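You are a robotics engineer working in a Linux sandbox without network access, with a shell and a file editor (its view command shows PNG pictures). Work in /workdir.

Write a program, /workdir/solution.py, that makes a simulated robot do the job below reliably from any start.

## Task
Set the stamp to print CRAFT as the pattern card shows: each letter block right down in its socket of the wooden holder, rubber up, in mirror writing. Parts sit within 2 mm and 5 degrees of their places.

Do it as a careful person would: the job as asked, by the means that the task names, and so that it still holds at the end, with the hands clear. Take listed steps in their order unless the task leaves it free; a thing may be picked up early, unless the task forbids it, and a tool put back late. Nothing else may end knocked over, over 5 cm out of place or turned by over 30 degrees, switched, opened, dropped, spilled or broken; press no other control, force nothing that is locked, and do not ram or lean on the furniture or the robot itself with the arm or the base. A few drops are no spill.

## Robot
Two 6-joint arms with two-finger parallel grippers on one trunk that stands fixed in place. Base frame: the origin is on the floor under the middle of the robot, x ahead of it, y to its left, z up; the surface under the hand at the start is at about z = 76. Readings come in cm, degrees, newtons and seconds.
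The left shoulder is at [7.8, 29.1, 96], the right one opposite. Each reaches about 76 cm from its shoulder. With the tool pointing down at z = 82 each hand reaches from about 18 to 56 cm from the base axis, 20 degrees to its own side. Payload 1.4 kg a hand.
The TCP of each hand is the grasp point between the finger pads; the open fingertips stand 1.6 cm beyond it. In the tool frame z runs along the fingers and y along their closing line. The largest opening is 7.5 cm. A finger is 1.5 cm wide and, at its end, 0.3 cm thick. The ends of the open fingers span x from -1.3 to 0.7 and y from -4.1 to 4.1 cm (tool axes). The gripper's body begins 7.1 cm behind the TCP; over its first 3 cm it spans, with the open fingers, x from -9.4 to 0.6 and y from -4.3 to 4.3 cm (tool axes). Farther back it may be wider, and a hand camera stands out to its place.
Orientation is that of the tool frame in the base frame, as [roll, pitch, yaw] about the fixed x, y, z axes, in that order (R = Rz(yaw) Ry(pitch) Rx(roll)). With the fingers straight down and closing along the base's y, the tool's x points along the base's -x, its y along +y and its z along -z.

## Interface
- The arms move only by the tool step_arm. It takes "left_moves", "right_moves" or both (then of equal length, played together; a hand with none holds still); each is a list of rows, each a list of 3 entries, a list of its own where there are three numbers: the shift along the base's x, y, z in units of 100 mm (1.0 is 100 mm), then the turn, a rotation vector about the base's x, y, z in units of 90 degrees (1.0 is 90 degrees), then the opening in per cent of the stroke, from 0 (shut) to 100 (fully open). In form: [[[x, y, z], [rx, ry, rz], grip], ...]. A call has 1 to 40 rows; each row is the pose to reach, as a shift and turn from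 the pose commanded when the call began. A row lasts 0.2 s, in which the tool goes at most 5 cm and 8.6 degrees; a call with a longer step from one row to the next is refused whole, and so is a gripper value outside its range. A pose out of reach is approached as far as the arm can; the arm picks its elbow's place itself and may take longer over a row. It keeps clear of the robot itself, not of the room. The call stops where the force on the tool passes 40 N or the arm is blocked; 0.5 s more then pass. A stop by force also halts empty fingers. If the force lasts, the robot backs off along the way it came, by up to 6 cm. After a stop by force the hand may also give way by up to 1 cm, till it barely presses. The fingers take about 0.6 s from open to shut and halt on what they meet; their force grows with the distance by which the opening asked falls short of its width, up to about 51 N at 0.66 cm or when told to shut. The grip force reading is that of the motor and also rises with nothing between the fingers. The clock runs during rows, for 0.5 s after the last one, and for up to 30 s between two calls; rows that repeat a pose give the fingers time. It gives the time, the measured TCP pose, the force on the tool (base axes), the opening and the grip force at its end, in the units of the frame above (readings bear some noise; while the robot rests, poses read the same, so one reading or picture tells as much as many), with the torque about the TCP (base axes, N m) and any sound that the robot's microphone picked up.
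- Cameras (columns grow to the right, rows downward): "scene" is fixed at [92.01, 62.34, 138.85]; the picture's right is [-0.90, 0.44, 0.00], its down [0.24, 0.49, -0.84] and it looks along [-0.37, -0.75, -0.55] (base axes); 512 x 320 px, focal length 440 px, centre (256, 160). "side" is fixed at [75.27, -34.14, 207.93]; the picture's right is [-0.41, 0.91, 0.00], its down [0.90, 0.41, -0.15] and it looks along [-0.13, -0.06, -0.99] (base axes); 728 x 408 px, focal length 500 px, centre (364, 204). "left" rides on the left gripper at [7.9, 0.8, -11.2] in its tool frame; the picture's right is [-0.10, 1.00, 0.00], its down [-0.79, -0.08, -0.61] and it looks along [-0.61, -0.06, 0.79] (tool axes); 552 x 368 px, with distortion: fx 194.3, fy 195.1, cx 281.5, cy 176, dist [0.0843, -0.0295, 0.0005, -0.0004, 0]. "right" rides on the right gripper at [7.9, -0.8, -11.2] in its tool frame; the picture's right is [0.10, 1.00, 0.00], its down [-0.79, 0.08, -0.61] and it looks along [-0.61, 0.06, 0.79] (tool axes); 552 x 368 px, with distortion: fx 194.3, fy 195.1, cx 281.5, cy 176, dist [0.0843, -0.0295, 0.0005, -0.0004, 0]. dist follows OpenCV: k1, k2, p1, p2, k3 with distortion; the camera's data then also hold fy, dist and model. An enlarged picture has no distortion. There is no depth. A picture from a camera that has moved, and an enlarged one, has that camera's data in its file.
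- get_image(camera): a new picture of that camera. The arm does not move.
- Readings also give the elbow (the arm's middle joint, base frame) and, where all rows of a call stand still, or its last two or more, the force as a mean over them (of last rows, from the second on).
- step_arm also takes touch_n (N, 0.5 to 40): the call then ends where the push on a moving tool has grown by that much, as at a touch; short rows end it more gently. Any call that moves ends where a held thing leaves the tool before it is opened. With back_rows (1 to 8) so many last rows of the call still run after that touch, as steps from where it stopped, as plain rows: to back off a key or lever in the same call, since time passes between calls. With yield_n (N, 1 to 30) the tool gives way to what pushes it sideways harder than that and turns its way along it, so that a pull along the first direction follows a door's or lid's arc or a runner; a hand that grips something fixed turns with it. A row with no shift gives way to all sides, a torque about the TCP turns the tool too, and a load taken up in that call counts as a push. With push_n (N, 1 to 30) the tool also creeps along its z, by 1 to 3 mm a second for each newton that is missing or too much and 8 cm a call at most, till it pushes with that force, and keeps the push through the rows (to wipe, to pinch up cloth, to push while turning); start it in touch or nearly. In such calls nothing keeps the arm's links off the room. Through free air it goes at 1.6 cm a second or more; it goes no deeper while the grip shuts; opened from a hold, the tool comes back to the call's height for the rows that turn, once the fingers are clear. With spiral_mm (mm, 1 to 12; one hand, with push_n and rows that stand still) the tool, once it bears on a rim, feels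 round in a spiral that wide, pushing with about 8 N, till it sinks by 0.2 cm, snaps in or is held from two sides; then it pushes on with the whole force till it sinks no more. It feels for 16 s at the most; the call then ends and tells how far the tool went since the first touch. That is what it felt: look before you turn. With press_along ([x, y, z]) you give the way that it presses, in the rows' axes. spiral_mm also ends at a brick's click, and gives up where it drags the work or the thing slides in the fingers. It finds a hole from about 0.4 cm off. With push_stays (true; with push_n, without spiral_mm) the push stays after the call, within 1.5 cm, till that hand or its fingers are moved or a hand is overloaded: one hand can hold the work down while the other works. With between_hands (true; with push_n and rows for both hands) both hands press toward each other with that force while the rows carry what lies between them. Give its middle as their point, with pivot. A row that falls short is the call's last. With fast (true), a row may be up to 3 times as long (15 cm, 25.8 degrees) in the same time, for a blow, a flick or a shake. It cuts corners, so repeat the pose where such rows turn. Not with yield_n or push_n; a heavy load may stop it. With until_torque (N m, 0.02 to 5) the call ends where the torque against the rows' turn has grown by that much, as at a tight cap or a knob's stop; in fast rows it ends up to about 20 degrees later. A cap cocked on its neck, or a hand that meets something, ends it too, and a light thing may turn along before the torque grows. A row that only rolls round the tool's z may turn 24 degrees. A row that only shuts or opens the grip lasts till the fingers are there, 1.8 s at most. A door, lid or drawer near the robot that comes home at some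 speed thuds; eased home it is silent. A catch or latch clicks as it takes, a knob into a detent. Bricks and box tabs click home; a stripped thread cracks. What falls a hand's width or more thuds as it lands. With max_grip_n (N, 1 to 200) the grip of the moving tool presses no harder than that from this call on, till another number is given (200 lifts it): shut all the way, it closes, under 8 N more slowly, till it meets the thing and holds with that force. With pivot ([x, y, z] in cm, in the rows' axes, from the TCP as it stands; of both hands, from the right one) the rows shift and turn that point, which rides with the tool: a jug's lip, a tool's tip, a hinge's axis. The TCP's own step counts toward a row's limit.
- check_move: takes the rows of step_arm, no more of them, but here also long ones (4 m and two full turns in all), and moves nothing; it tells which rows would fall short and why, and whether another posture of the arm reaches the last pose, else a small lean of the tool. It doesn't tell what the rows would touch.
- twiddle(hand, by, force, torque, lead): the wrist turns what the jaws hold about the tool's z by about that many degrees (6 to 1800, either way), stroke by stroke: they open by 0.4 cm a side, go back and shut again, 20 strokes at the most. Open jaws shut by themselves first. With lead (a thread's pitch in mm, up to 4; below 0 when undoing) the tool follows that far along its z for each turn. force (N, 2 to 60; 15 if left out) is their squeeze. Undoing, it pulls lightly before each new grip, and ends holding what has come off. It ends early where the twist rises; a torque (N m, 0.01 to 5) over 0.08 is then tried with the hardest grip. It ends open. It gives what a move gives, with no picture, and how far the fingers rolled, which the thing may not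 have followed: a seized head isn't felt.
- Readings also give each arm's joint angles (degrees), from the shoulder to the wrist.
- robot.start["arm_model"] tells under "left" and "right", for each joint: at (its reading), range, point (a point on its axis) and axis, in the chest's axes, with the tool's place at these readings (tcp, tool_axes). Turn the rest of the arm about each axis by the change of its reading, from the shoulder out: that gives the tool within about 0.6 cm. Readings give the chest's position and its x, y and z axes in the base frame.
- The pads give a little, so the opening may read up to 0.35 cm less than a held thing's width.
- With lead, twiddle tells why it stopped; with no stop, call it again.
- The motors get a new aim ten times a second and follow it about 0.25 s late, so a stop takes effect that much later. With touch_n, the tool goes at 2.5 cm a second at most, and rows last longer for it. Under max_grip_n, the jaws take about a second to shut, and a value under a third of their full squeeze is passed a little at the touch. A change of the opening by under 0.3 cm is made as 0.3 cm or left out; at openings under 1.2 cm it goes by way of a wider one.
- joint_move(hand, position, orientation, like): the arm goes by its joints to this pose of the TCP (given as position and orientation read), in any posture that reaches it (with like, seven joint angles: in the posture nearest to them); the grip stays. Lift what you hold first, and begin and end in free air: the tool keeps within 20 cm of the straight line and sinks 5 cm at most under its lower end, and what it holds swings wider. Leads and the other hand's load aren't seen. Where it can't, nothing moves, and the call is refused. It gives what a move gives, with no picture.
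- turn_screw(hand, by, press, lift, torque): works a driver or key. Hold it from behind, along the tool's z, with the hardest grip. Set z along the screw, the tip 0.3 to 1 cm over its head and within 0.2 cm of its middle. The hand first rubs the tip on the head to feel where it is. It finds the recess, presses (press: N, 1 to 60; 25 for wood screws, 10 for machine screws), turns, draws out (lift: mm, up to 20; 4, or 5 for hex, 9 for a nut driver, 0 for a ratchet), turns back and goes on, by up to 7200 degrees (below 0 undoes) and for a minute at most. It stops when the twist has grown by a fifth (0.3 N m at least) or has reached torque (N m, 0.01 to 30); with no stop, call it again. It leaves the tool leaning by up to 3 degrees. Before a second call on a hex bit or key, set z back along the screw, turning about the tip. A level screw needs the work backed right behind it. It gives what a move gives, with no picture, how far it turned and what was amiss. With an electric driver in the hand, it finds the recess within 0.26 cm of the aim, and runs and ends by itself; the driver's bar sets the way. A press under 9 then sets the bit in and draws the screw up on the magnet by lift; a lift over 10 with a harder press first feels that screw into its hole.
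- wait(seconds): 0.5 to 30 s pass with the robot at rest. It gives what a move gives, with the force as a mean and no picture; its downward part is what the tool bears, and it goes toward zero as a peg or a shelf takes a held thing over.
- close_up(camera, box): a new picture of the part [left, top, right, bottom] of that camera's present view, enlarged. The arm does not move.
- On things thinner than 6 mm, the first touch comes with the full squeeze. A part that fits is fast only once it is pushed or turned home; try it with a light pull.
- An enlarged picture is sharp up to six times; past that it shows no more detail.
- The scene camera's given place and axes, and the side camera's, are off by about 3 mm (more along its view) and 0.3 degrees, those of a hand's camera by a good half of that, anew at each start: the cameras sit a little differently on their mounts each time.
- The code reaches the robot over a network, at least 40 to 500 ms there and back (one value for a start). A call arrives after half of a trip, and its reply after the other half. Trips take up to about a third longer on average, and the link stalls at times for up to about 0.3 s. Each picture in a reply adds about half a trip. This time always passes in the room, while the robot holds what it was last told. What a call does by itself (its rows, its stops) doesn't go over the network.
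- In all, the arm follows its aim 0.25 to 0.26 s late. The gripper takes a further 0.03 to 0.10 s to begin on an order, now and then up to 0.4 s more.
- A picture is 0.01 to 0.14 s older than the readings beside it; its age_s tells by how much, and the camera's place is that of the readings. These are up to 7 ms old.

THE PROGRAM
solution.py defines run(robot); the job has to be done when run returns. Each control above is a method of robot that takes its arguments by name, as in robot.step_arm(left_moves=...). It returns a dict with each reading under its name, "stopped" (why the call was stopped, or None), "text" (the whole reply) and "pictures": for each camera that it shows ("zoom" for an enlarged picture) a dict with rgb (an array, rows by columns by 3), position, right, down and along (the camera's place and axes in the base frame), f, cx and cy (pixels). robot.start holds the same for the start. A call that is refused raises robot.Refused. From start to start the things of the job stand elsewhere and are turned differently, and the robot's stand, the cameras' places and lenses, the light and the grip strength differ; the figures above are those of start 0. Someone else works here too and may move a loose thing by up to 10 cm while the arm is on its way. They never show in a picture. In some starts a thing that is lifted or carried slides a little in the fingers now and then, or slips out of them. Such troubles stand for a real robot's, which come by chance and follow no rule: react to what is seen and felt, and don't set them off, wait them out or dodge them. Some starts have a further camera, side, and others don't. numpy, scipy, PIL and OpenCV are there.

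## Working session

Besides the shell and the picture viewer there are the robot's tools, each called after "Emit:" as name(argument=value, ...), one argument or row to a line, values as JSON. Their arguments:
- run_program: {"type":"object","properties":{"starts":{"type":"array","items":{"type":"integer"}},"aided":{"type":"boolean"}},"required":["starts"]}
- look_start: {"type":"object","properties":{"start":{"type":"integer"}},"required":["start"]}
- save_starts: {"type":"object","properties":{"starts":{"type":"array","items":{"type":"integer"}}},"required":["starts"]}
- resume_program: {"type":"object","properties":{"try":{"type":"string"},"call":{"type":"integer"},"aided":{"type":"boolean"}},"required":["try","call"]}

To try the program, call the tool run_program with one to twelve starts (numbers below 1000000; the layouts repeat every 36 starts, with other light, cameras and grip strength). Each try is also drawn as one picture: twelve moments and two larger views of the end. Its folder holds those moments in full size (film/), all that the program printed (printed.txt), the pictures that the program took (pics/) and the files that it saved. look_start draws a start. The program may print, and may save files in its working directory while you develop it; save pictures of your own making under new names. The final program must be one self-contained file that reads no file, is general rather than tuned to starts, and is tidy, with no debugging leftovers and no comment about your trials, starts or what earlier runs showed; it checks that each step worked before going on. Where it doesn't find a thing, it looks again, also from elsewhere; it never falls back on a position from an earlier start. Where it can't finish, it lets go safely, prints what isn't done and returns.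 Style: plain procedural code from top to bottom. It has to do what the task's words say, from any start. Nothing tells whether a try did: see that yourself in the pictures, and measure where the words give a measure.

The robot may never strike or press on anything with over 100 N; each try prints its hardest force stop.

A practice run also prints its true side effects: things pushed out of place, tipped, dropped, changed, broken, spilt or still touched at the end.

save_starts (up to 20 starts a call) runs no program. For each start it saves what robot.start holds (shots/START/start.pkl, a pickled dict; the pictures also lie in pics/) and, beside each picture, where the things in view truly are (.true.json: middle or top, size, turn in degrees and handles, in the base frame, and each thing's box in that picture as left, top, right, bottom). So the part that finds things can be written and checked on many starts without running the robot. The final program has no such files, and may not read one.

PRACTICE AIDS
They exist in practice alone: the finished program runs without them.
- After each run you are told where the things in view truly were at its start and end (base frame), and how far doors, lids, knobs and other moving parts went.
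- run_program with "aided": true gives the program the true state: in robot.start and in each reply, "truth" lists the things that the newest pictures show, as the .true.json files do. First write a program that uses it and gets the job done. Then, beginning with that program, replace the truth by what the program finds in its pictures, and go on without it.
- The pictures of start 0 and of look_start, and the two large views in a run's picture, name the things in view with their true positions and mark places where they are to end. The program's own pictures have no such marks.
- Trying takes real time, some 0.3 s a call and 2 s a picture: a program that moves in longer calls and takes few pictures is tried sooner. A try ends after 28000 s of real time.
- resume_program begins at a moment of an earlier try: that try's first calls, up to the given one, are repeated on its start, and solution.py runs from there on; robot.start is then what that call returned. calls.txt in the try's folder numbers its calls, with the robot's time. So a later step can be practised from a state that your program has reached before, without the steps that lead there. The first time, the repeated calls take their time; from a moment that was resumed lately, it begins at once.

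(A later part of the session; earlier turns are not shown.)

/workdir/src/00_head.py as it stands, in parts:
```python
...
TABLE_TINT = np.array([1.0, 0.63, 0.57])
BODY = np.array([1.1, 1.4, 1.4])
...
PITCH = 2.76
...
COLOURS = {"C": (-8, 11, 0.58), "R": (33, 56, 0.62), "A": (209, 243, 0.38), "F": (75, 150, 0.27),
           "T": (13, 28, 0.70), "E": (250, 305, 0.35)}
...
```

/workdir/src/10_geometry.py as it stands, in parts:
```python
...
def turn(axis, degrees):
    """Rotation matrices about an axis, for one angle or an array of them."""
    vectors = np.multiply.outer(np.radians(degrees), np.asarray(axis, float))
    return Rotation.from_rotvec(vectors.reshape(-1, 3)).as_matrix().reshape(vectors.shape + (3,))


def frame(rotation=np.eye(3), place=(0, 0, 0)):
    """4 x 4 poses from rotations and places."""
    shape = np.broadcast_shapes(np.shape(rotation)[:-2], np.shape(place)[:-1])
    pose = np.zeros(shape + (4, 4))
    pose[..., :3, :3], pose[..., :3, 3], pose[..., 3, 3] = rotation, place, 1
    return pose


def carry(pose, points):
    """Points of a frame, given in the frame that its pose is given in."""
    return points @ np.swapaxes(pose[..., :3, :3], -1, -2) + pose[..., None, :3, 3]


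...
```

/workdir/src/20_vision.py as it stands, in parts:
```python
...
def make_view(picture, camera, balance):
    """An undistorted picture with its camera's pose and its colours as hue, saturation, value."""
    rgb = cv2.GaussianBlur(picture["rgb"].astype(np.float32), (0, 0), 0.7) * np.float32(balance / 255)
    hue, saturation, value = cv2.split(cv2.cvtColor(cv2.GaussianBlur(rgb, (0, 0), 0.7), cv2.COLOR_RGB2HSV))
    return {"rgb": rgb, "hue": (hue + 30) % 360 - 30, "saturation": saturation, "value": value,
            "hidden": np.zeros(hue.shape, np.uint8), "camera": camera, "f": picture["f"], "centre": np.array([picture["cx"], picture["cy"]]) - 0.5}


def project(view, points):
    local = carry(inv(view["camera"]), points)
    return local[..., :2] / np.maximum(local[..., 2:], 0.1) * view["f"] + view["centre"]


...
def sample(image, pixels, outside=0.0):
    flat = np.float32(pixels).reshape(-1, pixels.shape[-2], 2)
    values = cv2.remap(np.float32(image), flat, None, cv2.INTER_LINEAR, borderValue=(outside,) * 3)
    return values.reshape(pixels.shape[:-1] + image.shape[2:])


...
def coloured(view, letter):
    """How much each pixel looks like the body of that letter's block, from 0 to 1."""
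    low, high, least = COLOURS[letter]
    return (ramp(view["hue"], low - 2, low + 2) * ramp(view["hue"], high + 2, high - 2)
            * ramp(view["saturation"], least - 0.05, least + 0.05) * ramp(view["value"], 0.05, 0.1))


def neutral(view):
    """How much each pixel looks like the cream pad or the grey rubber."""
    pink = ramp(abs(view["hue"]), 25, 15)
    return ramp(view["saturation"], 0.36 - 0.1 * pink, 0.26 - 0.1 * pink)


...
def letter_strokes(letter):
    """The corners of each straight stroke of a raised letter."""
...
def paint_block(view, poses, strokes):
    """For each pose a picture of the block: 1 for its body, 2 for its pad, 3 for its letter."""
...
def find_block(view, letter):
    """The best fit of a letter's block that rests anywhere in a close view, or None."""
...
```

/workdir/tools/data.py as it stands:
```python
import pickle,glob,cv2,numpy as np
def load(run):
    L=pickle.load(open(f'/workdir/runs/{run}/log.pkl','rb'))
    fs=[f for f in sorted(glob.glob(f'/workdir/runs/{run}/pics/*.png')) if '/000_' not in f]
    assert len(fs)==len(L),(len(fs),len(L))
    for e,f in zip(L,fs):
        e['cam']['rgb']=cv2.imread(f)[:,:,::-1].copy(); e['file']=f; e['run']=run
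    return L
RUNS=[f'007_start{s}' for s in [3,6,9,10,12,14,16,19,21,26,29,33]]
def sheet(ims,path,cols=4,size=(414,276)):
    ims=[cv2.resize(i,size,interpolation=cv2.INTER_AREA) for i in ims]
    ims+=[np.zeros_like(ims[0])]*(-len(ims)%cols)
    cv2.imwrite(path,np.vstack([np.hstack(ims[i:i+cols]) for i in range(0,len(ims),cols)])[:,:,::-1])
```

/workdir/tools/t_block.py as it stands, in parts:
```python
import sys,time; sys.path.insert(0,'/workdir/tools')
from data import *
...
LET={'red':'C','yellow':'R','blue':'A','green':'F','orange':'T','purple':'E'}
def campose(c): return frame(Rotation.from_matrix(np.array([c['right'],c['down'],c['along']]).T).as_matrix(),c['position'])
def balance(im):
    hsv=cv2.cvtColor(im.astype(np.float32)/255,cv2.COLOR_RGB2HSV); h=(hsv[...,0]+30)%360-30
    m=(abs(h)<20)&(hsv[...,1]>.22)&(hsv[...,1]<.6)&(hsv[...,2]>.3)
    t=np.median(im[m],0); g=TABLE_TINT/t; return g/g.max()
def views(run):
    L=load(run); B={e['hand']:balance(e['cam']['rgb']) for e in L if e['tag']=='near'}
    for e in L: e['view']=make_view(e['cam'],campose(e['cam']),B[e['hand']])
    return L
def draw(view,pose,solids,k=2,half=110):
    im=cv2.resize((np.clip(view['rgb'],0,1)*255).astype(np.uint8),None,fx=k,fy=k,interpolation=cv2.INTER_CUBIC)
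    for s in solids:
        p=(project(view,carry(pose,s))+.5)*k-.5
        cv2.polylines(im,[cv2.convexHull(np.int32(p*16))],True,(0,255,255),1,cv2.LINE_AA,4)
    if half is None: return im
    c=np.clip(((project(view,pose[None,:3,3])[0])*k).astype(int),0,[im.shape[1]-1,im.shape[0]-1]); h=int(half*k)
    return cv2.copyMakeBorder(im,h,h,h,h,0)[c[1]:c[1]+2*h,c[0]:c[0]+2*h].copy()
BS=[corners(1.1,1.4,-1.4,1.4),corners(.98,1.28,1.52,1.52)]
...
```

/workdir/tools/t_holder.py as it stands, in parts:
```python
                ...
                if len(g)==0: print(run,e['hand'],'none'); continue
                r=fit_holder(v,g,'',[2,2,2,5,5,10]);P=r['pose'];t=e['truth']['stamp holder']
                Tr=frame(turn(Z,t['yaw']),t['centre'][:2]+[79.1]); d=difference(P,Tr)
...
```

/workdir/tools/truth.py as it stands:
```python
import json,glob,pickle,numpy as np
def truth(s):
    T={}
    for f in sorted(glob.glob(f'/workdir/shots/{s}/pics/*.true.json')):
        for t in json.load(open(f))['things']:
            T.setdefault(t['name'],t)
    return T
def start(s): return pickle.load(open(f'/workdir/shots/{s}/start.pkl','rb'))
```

```bash
cd /workdir && cat > tools/t_sys.py <<'E'
import pickle,numpy as np,itertools
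np.set_printoptions(precision=2,suppress=True,linewidth=200)
for s in (0,10,29):
    L=pickle.load(open(f'runs/008_start{s}/log.pkl','rb')); print('start',s)
    for tag,g in itertools.groupby(L,key=lambda e:e[0]):
        g=list(g); E=np.array([e[1]-e[2] for e in g])
        if tag=='': continue
        if tag in('ramp',):
            if s==10:
                for j in range(6): print(j,np.round(np.diff([e[2][j] for e in g]),1)[:58].tolist().__repr__().replace('0.0','.').replace('-.','.').replace(',',''))
            print('ramp max',E.max(0),E.min(0)); continue
        if tag=='line': print(E if s==10 else E[-2:]); continue
        print(tag.ljust(8),'mean',E[1:].mean(0),'sd',E[1:].std(0),'%.1fs'%((g[-1][3]-g[0][3])/(len(g)-1)))
E
python3 tools/t_sys.py; ls runs/008_start0/pics; python3 -c "
import cv2,glob,numpy as np
f=sorted(glob.glob('/workdir/runs/008_start0/pics/*.png'))[-2:]
cv2.imwrite('/workdir/out/a.png',np.hstack([cv2.resize(cv2.imread(x),(920,620),interpolation=cv2.INTER_CUBIC) for x in f]))"
```

```text
start 0
all1     mean [0.38 0.98 0.85 0.35 0.62 0.39] sd [0.12 0.39 0.47 0.19 0.04 0.14] 2.3s
all-1    mean [-0.29 -1.35 -1.03 -0.55 -0.66 -0.45] sd [0.17 0.36 0.67 0.44 0.06 0.09] 2.3s
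wrist1   mean [ 0.31 -0.35  0.39  0.43  0.64  0.33] sd [0.03 0.03 0.11 0.22 0.1  0.1 ] 1.9s
wrist-1  mean [ 0.2  -0.37  0.36 -0.86 -0.64  0.25] sd [0.09 0.03 0.04 0.25 0.08 0.04] 1.9s
d1       mean [ 0.16 -0.35  0.22 -0.14 -0.02  0.22] sd [0.03 0.05 0.09 0.17 0.07 0.03] 4.1s
d2       mean [ 0.15 -0.36  0.23 -0.25 -0.08  0.2 ] sd [0.03 0.04 0.07 0.16 0.13 0.04] 3.7s
d3       mean [ 0.16 -0.33  0.16 -0.03  0.02  0.23] sd [0.03 0.05 0.08 0.16 0.07 0.03] 4.9s
e1       mean [ 0.   -0.13 -0.28 -0.1   0.04  0.  ] sd [0.06 0.11 0.19 0.08 0.04 0.09] 5.1s
e2       mean [-0.06 -0.35 -0.01 -0.11 -0.05  0.04] sd [0.12 0.2  0.39 0.23 0.24 0.17] 4.7s
ramp max [0.62 1.54 0.79 0.88 0.79 0.81] [-0.48 -1.64 -1.79 -0.71 -0.83 -0.84]
[[ 0.35 -0.25 -1.78  0.94  0.61  0.49]
 [ 0.27  1.31  0.35 -0.3   0.64  0.56]]
start 10
all1     mean [0.29 1.26 0.61 0.47 0.55 0.46] sd [0.08 0.21 0.5  0.3  0.09 0.06] 2.3s
all-1    mean [-0.34 -1.48 -1.   -0.54 -0.5  -0.46] sd [0.09 0.28 0.31 0.16 0.09 0.11] 2.3s
wrist1   mean [0.21 0.2  0.38 0.51 0.59 0.46] sd [0.02 0.05 0.08 0.26 0.13 0.06] 1.9s
wrist-1  mean [ 0.22  0.21  0.32 -0.78 -0.61  0.29] sd [0.02 0.04 0.08 0.2  0.1  0.04] 1.9s
d1       mean [ 0.21  0.18  0.17 -0.12 -0.01  0.32] sd [0.02 0.03 0.14 0.18 0.09 0.03] 4.1s
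d2       mean [ 0.2   0.2  -0.01 -0.09 -0.09  0.3 ] sd [0.02 0.05 0.07 0.16 0.13 0.03] 3.7s
d3       mean [0.21 0.22 0.   0.08 0.02 0.29] sd [0.01 0.04 0.07 0.06 0.03 0.03] 4.9s
e1       mean [-0.01 -0.26 -0.09  0.05  0.    0.01] sd [0.03 0.13 0.11 0.09 0.06 0.07] 5.1s
e2       mean [-0.06 -0.25 -0.21  0.02 -0.07 -0.05] sd [0.08 0.3  0.1  0.05 0.2  0.12] 4.7s
0 [0.1 . 0.1 0.2 0.1 0.2 . . 0.2 0.2 . 0.1 0.1 0.1 0.1 . 0.3 . 0.1 0.1 0.1 0.1 0.1 0.1 0.2 . . 0.1 0.1 0.2 -0.1 -0.1 -0.1 -0.1 . -0.1 -0.1 -0.2 -0.2 -0.2 -0.3 . -0.4 -0.2 -0.2 -0.1 -0.2 -0.1 -0.4 . -0.2 -0.2 -0.1 -0.1 -0.1 -0.3 -0.2 -0.3]
1 [0.1 -0.1 . 0.1 . . . . 0.1 . . . . . 0.1 . 0.1 . 0.1 -0.1 0.2 0.1 0.1 0.1 0.4 0.1 0.1 . 0.2 . . -0.1 -0.1 . -0.1 . . . -0.1 . -0.1 0.1 -0.1 . . . -0.3 -0.1 -0.2 -0.4 -0.4 . -0.1 0.1 -0.2 -0.8 -0.1 -0.1]
2 [0.2 0.2 0.2 0.4 0.1 -0.1 0.1 0.3 -0.1 0.1 -0.1 0.2 0.2 . 0.1 0.1 -0.1 0.1 -0.1 0.7 0.1 . . 0.3 0.2 -0.1 0.1 0.2 . . . 0.2 . -0.1 0.1 -0.1 -0.5 -0.1 0.2 -0.1 0.2 -0.4 . -0.3 -0.3 -0.2 -0.3 -0.2 -0.2 -0.1 -0.2 . -0.4 -0.4 -0.2 -0.1 0.1 .]
3 [0.1 -0.1 . . . . -0.1 . 0.2 0.1 . . -0.1 0.4 0.1 . 0.1 0.2 . . 0.2 . 0.1 . 0.2 0.1 0.1 . 0.3 -0.1 . . -0.1 . -0.1 0.1 -0.1 -0.4 -0.3 -0.4 -0.3 . -0.2 . . -0.2 -0.2 -0.1 -0.3 -0.4 -0.6 -0.1 -0.1 0.1 . -0.8 -0.2 -0.3]
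4 [-0.1 . 0.1 . . . 0.1 . . 0.1 . 0.2 0.2 0.1 . 0.3 -0.1 0.2 0.1 0.1 0.2 . 0.2 0.1 0.1 . 0.2 . 0.1 0.1 . -0.1 . . -0.1 . -0.1 . -0.2 -0.2 -0.1 -0.4 -0.1 -0.1 -0.4 -0.3 . -0.3 . -0.5 -0.1 . -0.3 -0.3 -0.3 -0.1 -0.1 -0.2]
5 [-0.1 . 0.1 -0.1 0.1 . . 0.1 -0.1 0.1 . -0.1 0.1 0.1 . . 0.2 . 0.4 . 0.1 . 0.4 0.1 . . 0.2 -0.1 0.5 . . . . . -0.1 . -0.4 -0.3 0.1 -0.3 -0.3 -0.1 -0.2 . -0.4 -0.2 -0.1 -0.2 -0.1 -0.5 -0.1 . -0.3 -0.3 -0.3 -0.1 -0.3 -0.2]
ramp max [0.55 1.56 0.75 0.8  0.57 0.75] [-0.5  -1.6  -1.82 -0.53 -0.81 -0.87]
[[ 0.14  1.05  0.51 -0.2   0.65  0.59]
 [ 0.22 -0.16 -0.67  0.63  0.62  0.49]
 [ 0.14  1.1   0.69 -0.44  0.65  0.59]
 [ 0.21 -0.14 -1.38  1.1   0.62  0.51]
 [ 0.14  1.11  0.08 -0.19  0.68  0.52]
 [ 0.22 -0.15 -1.56  1.15  0.65  0.4 ]
 [ 0.15  1.02  0.35 -0.23  0.63  0.5 ]]
start 29
all1     mean [0.33 1.07 0.49 0.64 0.69 0.43] sd [0.05 0.12 0.18 0.15 0.07 0.04] 2.4s
all-1    mean [-0.24 -1.38 -0.63 -0.79 -0.65 -0.56] sd [0.05 0.13 0.17 0.15 0.12 0.09] 2.4s
wrist1   mean [ 0.32 -0.08  0.47  0.52  0.66  0.51] sd [0.03 0.05 0.06 0.25 0.11 0.02] 2.0s
wrist-1  mean [ 0.22 -0.07  0.44 -1.02 -0.71  0.49] sd [0.02 0.04 0.06 0.21 0.17 0.03] 2.0s
d1       mean [ 0.2  -0.05  0.32 -0.08  0.07  0.46] sd [0.02 0.02 0.05 0.13 0.05 0.04] 4.2s
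d2       mean [ 0.2  -0.09  0.38 -0.27 -0.13  0.48] sd [0.01 0.04 0.06 0.25 0.14 0.04] 3.8s
d3       mean [ 0.19 -0.03  0.18 -0.1   0.06  0.46] sd [0.02 0.05 0.07 0.22 0.07 0.02] 5.0s
e1       mean [-0.03 -0.19 -0.06 -0.12 -0.02  0.01] sd [0.06 0.07 0.17 0.12 0.07 0.04] 5.2s
e2       mean [-0.04 -0.33 -0.05 -0.13 -0.07 -0.09] sd [0.09 0.3  0.17 0.29 0.27 0.28] 4.8s
ramp max [0.56 1.45 0.81 0.81 0.76 0.8 ] [-0.52 -1.6  -1.7  -0.59 -0.92 -0.88]
[[ 0.31 -0.69 -1.55  0.97  0.74  0.54]
 [ 0.27  1.34  0.3  -0.42  0.69  0.57]]
000_left.json
000_left.png
000_right.json
000_right.png
000_scene.json
000_scene.png
000_side.json
000_side.png
004_zoom.json
004_zoom.png
005_left.json
005_left.png
```

View /workdir/out/a.png

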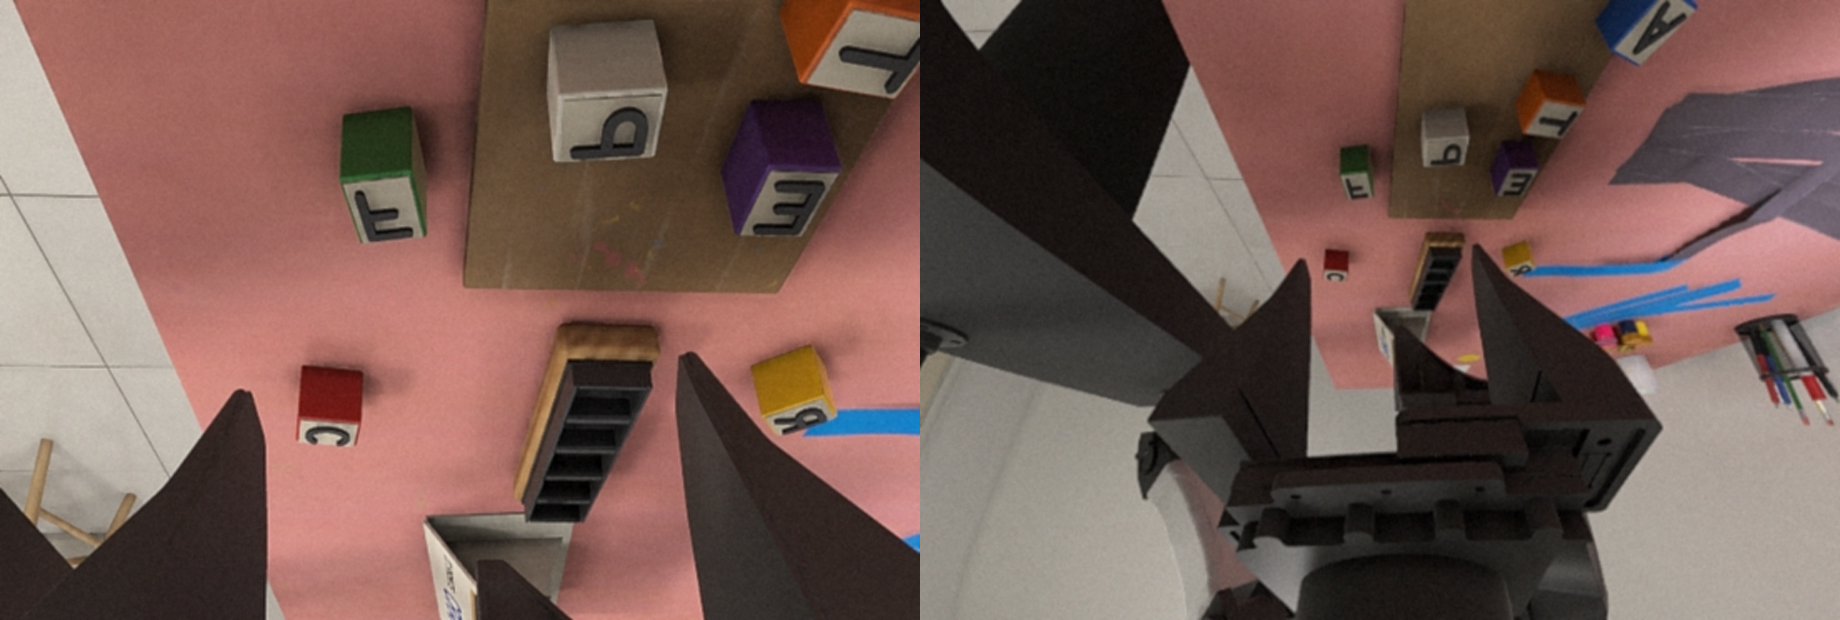

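```bash
cd /workdir && cat > tools/t_lay.py <<'E'
import sys; sys.path.insert(0,'/workdir/tools')
from t_block import *
from truth import *
np.set_printoptions(precision=1,suppress=True,linewidth=190)
for run in RUNS:
    L=load(run); prev={}
    for i,e in enumerate(L):
        for n,t in e['truth'].items():
            if n in prev and norm(np.subtract(t['centre'],prev[n]['centre']))>.3: print(run,i,e['hand'],e['tag'],n,prev[n]['centre'],t['centre'],prev[n]['yaw'],t['yaw'])
            prev[n]=t
T=truth(0); print([ (n,t.get('centre'),t.get('size')) for n,t in T.items() if 'lamp' in n or 'card' in n or 'table' in n])
def sd(p,t):
    l=turn(Z,-t['yaw'])@(np.array(p)-t['centre']); return norm(np.maximum(abs(l[:2])-np.array(t['size'][:2])/2,0))
for s in range(36):
    T=truth(s); B={n.split()[0]:np.array(t['centre']) for n,t in T.items() if 'block' in n}
    tg=[k for k in B if k not in('white','purple')]
    dmin=sorted((round(norm((B[a]-B[b])[:2]),1),a[:2]+'-'+b[:2]) for a in tg for b in B if a!=b and (b not in tg or a<b) and a+b!='orangepurple')[:2]
    c=T['stamp pattern card'];h=T['stamp holder']
    sc=np.array(h['centre'])+turn(Z,h['yaw'])@[2*PITCH,0,0]
    print(s,[(float(a),b) for a,b in dmin],'card-block %.1f card-socket %.1f holder-block %.1f'%(min(sd(B[k],c) for k in tg),sd(sc,c),min(sd(B[k],h) for k in tg)),[np.array(t['centre']) for n,t in T.items() if 'lamp' in n and 'centre' in t][:1])
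E
python3 tools/t_lay.py
```

```text
[('stamp pattern card', [43.1, -26.0, 81.5], [20.0, 9.6, 11.1])]
0 [(5.2, 'bl-or'), (6.5, 'or-wh')] card-block 15.7 card-socket 6.3 holder-block 7.0 []
1 [(6.5, 'or-wh'), (9.4, 'gr-wh')] card-block 20.7 card-socket 9.6 holder-block 6.8 []
2 [(5.0, 'gr-wh'), (6.5, 'gr-or')] card-block 12.0 card-socket 10.9 holder-block 6.2 [array([ 68.1,  52. , 106.1])]
3 [(6.6, 'or-wh'), (7.7, 'gr-wh')] card-block 14.1 card-socket 4.6 holder-block 6.4 []
4 [(4.8, 'bl-or'), (6.5, 'or-wh')] card-block 17.7 card-socket 6.4 holder-block 6.1 []
5 [(5.7, 're-pu'), (6.5, 'or-wh')] card-block 28.7 card-socket 6.4 holder-block 10.1 []
6 [(6.1, 'bl-gr'), (6.6, 'or-wh')] card-block 14.6 card-socket 4.9 holder-block 8.2 []
7 [(4.9, 'gr-wh'), (6.5, 'bl-gr')] card-block 20.2 card-socket 9.6 holder-block 5.5 []
8 [(6.6, 'or-wh'), (6.7, 're-pu')] card-block 23.0 card-socket 4.5 holder-block 5.7 []
9 [(6.5, 'or-wh'), (9.7, 're-wh')] card-block 27.0 card-socket 6.1 holder-block 12.0 []
10 [(6.6, 'or-wh'), (7.2, 'ye-pu')] card-block 20.4 card-socket 8.2 holder-block 7.6 []
11 [(6.5, 'or-wh'), (7.2, 'ye-pu')] card-block 24.7 card-socket 5.7 holder-block 7.0 []
12 [(6.6, 'or-wh'), (7.2, 'ye-pu')] card-block 22.5 card-socket 8.2 holder-block 5.1 []
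13 [(6.6, 'or-wh'), (6.7, 'ye-pu')] card-block 24.5 card-socket 7.2 holder-block 6.8 []
14 [(6.0, 'ye-pu'), (6.5, 'or-wh')] card-block 19.9 card-socket 4.0 holder-block 3.4 []
15 [(5.1, 'ye-pu'), (6.5, 'or-wh')] card-block 27.6 card-socket 8.6 holder-block 6.8 []
16 [(6.5, 'or-wh'), (9.8, 'bl-or')] card-block 20.3 card-socket 6.8 holder-block 1.9 []
17 [(4.8, 'bl-or'), (6.5, 'or-wh')] card-block 26.5 card-socket 10.2 holder-block 4.6 []
18 [(4.9, 're-wh'), (6.5, 'or-wh')] card-block 26.2 card-socket 5.5 holder-block 10.6 []
19 [(5.0, 'gr-wh'), (6.5, 'gr-or')] card-block 22.0 card-socket 6.3 holder-block 3.1 [array([ 67.6,  49.6, 106.1])]
20 [(6.3, 'gr-or'), (6.4, 're-wh')] card-block 29.3 card-socket 9.6 holder-block 11.4 []
21 [(6.6, 'or-wh'), (6.9, 'ye-pu')] card-block 25.4 card-socket 8.9 holder-block 4.1 []
22 [(6.3, 'gr-or'), (6.5, 'or-wh')] card-block 17.7 card-socket 6.3 holder-block 6.6 [array([ 65.8,  45.6, 106.1])]
23 [(6.5, 'bl-or'), (6.6, 'or-wh')] card-block 21.5 card-socket 6.9 holder-block 9.1 []
24 [(6.6, 'or-wh'), (9.0, 'gr-wh')] card-block 22.5 card-socket 7.9 holder-block 6.1 []
25 [(6.6, 'or-wh'), (7.2, 're-pu')] card-block 18.7 card-socket 11.7 holder-block 4.8 [array([ 60.9,  51.3, 106.1])]
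26 [(6.6, 'bl-or'), (6.6, 'or-wh')] card-block 27.8 card-socket 10.3 holder-block 10.5 []
27 [(6.5, 'or-wh'), (7.9, 'bl-or')] card-block 16.8 card-socket 7.1 holder-block 8.1 []
28 [(6.2, 're-ye'), (6.6, 'or-wh')] card-block 15.5 card-socket 6.4 holder-block 6.7 []
29 [(6.5, 'or-wh'), (7.2, 'ye-pu')] card-block 24.3 card-socket 5.8 holder-block 5.6 []
30 [(4.8, 'bl-or'), (6.5, 'or-wh')] card-block 18.8 card-socket 9.2 holder-block 6.3 [array([ 63.8,  43.6, 106.1])]
31 [(6.6, 'or-wh'), (9.8, 'gr-wh')] card-block 14.3 card-socket 7.8 holder-block 7.1 []
32 [(6.0, 'ye-pu'), (6.6, 'or-wh')] card-block 26.1 card-socket 7.4 holder-block 6.2 []
33 [(6.6, 'or-wh'), (7.4, 'gr-wh')] card-block 17.3 card-socket 8.2 holder-block 6.2 []
34 [(6.6, 'or-wh'), (7.6, 'ye-pu')] card-block 22.3 card-socket 4.4 holder-block 7.8 []
35 [(6.6, 'or-wh'), (10.6, 'bl-or')] card-block 24.8 card-socket 6.9 holder-block 8.0 []
```

```bash
cd /workdir && cat > tools/t_card0.py <<'E'
import sys; sys.path.insert(0,'/workdir/tools')
from t_block import *
from truth import *
def undist(c):
    K=np.array([[c['f'],0,c['cx']-.5],[0,c['fy'],c['cy']-.5],[0,0,1]]); K2=K.copy(); K2[1,1]=c['f']
    return {**c,'rgb':cv2.undistort(c['rgb'],K,c['dist'],None,K2)}
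if __name__=='__main__':
  ims=[]
  for run in ['007_start3','007_start12','007_start19','007_start33']:
    e=[e for e in load(run) if e['tag']=='near' and e['hand']=='right'][0]; c=undist(e['cam']); v=make_view(c,campose(c),balance(c['rgb']))
    t=e['truth']['stamp pattern card']; C=frame(turn(Z,t['yaw']),t['centre'][:2]+[76])
    u,w=np.meshgrid(np.linspace(-13,13,520),np.linspace(1.25,-.25,360)); P=np.stack([u,-4.8*(1-w),11.1*w],-1)
    ims.append(np.uint8(np.clip(sample(v['rgb'],project(v,carry(C,P))),0,1)*255))
  sheet(ims,'/workdir/out/a.png',2,(780,540))
E
python3 tools/t_card0.py
```

```text
(no output)
```

View /workdir/out/a.png

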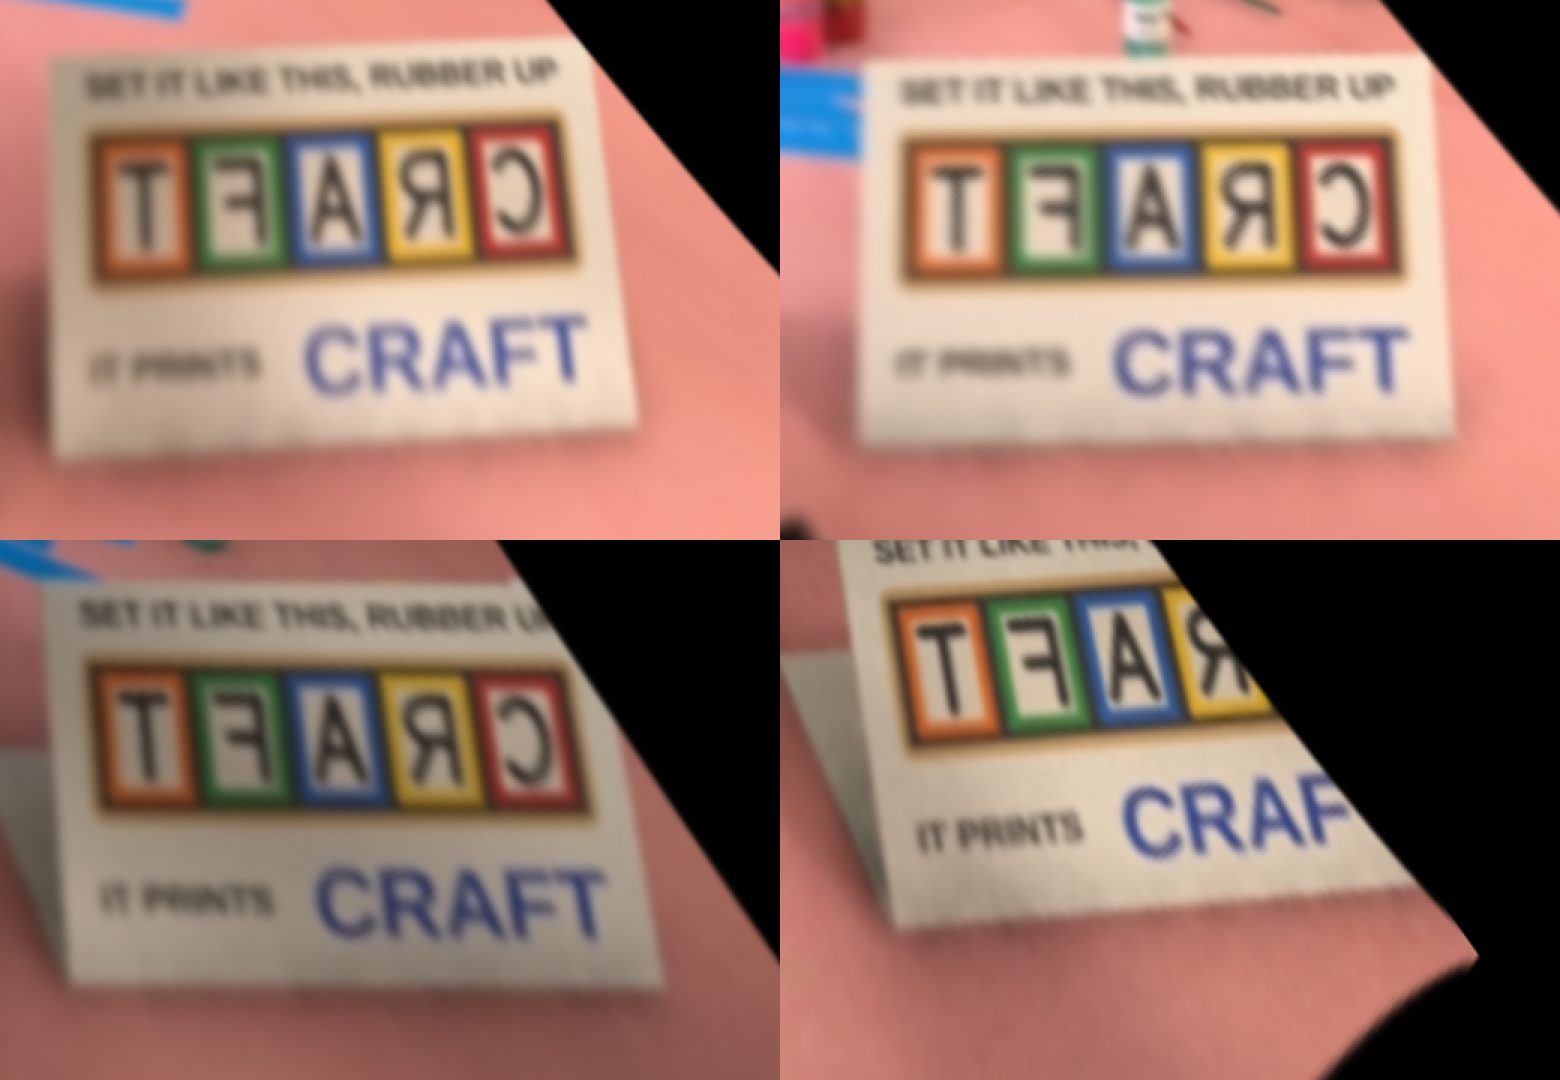

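```bash
cd /workdir && cat > tools/t_col.py <<'E'
import sys; sys.path.insert(0,'/workdir/tools')
from t_block import *
np.set_printoptions(precision=2,suppress=True,linewidth=190)
tiles=[]
for run,tag in[('10','hover green'),('33','hover green'),('6','hover blue'),('29','hover blue'),('21','hover green'),('9','hover blue')]:
    e=[e for e in views('007_start'+run) if e['tag'].startswith(tag)][0]; v=e['view']; L=LET[tag.split()[1]]
    r=find_block(v,L); P=r['pose']; c=project(v,P[None,:3,3])[0].astype(int); h=80
    crop=lambda a: cv2.copyMakeBorder(a,h,h,h,h,0)[c[1]:c[1]+2*h,c[0]:c[0]+2*h]
    g=lambda a: np.dstack([np.uint8(np.clip(crop(a),0,1)*255)]*3)
    tiles+=[np.uint8(np.clip(crop(v['rgb'])*1.5,0,1)*255),g(coloured(v,L)),g(neutral(v)),draw(v,P,BS,2,80)]
    for n in(X,-X,Y,-Y):
        p=carry(P,(n*BODY)[None]+np.array([[0,0,-1],[0,0,0],[0,0,1]]))
        if (v['camera'][:3,3]-p[1])@(P[:3,:3]@n)>0: px=project(v,p); print(run,tag,n,sample(v['hue'],px),sample(v['saturation'],px),sample(v['value'],px))
sheet(tiles,'/workdir/out/a.png',8,(220,220))
E
python3 tools/t_col.py
```

```text
10 hover green [-0. -1. -0.] [ 94.96 104.02 111.06] [0.5  0.5  0.46] [0.37 0.41 0.46]
33 hover green [1. 0. 0.] [ 89.77  96.   101.87] [0.49 0.49 0.48] [0.31 0.32 0.34]
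33 hover green [-0. -1. -0.] [83.11 87.72 89.33] [0.38 0.4  0.39] [0.35 0.34 0.35]
6 hover blue [-1. -0. -0.] [237.57 231.37 224.15] [0.32 0.4  0.5 ] [0.47 0.53 0.59]
6 hover blue [0. 1. 0.] [234.81 227.81 224.29] [0.43 0.5  0.55] [0.47 0.49 0.53]
29 hover blue [0. 1. 0.] [  3.53 246.61 236.85] [0.4  0.36 0.41] [0.46 0.32 0.36]
21 hover green [-1. -0. -0.] [78.85 78.97 78.17] [0.47 0.46 0.46] [0.2  0.21 0.22]
21 hover green [-0. -1. -0.] [121.15 120.79 121.35] [0.52 0.53 0.53] [0.33 0.36 0.37]
9 hover blue [-1. -0. -0.] [230.24 227.22 225.62] [0.51 0.58 0.61] [0.41 0.49 0.52]
9 hover blue [-0. -1. -0.] [262.41 275.07 234.36] [0.31 0.29 0.38] [0.55 0.59 0.67]
```

View /workdir/out/a.png

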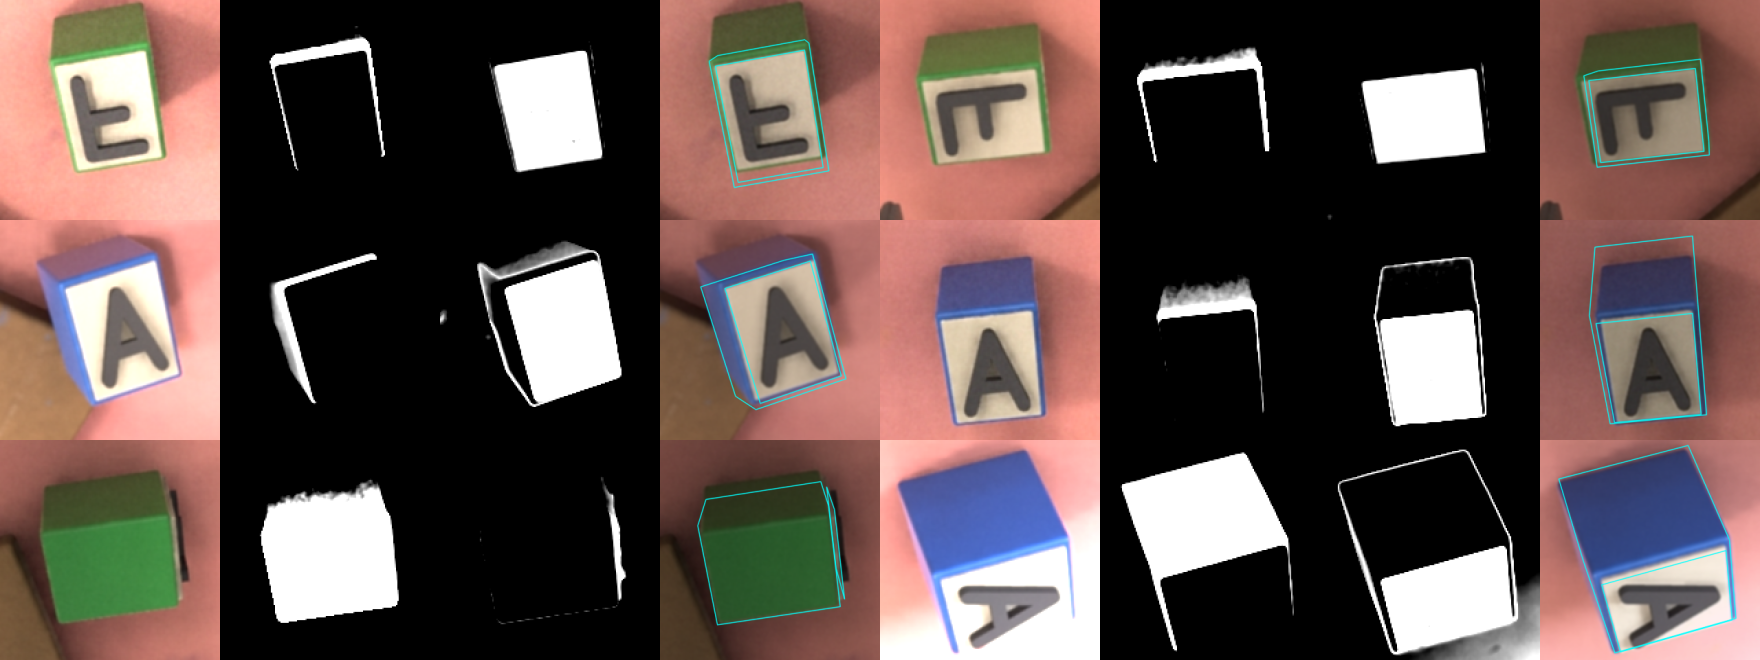

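```bash
cd /workdir && cat > tools/t_col2.py <<'E'
import sys; sys.path.insert(0,'/workdir/tools')
from t_block import *
COLOURS['F']=(48,160,.27); COLOURS['A']=(209,268,.28)
S={}
def hs(rgb):
    h=cv2.cvtColor(np.float32(rgb/TABLE_TINT).reshape(-1,1,3),cv2.COLOR_RGB2HSV)[:,0]; return np.c_[(h[:,0]+30)%360-30,h[:,1]]
rng=np.random.default_rng(0)
for run in RUNS:
    for e in views(run):
        w=e['tag'].split()
        if w[0] in('hover','far') and len(w)>2 and w[1] in LET:
            v=e['view'];r=find_block(v,LET[w[1]])
            if r is None or r['share']<.7: continue
            P=r['pose']; lab=paint_block(v,P[None],letter_strokes(LET[w[1]]))[0]
            for k,name in((1,w[1]),(2,'pad'),(3,'rubber')):
                m=cv2.erode(np.uint8(lab==k),np.ones((5,5)))>0
                if m.sum()>10: S.setdefault(name,[]).append(hs(v['rgb'][m][rng.integers(0,m.sum(),60)]))
            S.setdefault('all',[]).append(hs(v['rgb'][lab==0][rng.integers(0,(lab==0).sum(),300)]))
im=np.full((700,1440,3),255,np.uint8)
C={'all':(170,170,170),'rubber':(0,0,0),'pad':(0,200,200),'red':(255,0,0),'orange':(255,128,0),'yellow':(200,200,0),'green':(0,160,0),'blue':(0,0,255),'purple':(160,0,200)}
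for k,c in C.items():
    A=np.vstack(S[k])
    for h,s in A: cv2.circle(im,(int((h+30)*4),int(699-s*690)),1,c,-1)
    print(k,np.percentile(A[:,0],[1,5,50,95,99]).round(0),np.percentile(A[:,1],[1,5,50,95,99]).round(2))
for h in range(-30,330,30): cv2.putText(im,str(h),((h+30)*4,20),0,.5,(0,0,0)); cv2.line(im,((h+30)*4,0),((h+30)*4,700),(200,200,200))
for s in np.arange(.1,1,.1): cv2.putText(im,'%.1f'%s,(0,int(699-s*690)),0,.5,(0,0,0)); cv2.line(im,(0,int(699-s*690)),(1440,int(699-s*690)),(200,200,200))
cv2.imwrite('/workdir/out/a.png',im[:,:,::-1])
E
python3 tools/t_col2.py
```

```text
all [-19.   9. 168. 251. 317.] [0.01 0.01 0.09 0.38 0.78]
rubber [174. 184. 191. 198. 232.] [0.09 0.29 0.37 0.41 0.44]
pad [155. 166. 173. 185. 224.] [0.15 0.25 0.31 0.35 0.39]
red [-1.  1.  3.  5.  6.] [0.29 0.38 0.53 0.62 0.64]
orange [33. 34. 36. 38. 40.] [0.46 0.55 0.8  0.87 0.89]
yellow [61. 63. 67. 76. 88.] [0.49 0.61 0.8  0.92 0.94]
green [118. 123. 130. 141. 143.] [0.33 0.38 0.51 0.71 0.72]
blue [214. 215. 220. 223. 226.] [0.52 0.59 0.73 0.81 0.82]
purple [235. 241. 247. 251. 253.] [0.21 0.37 0.53 0.58 0.61]
```

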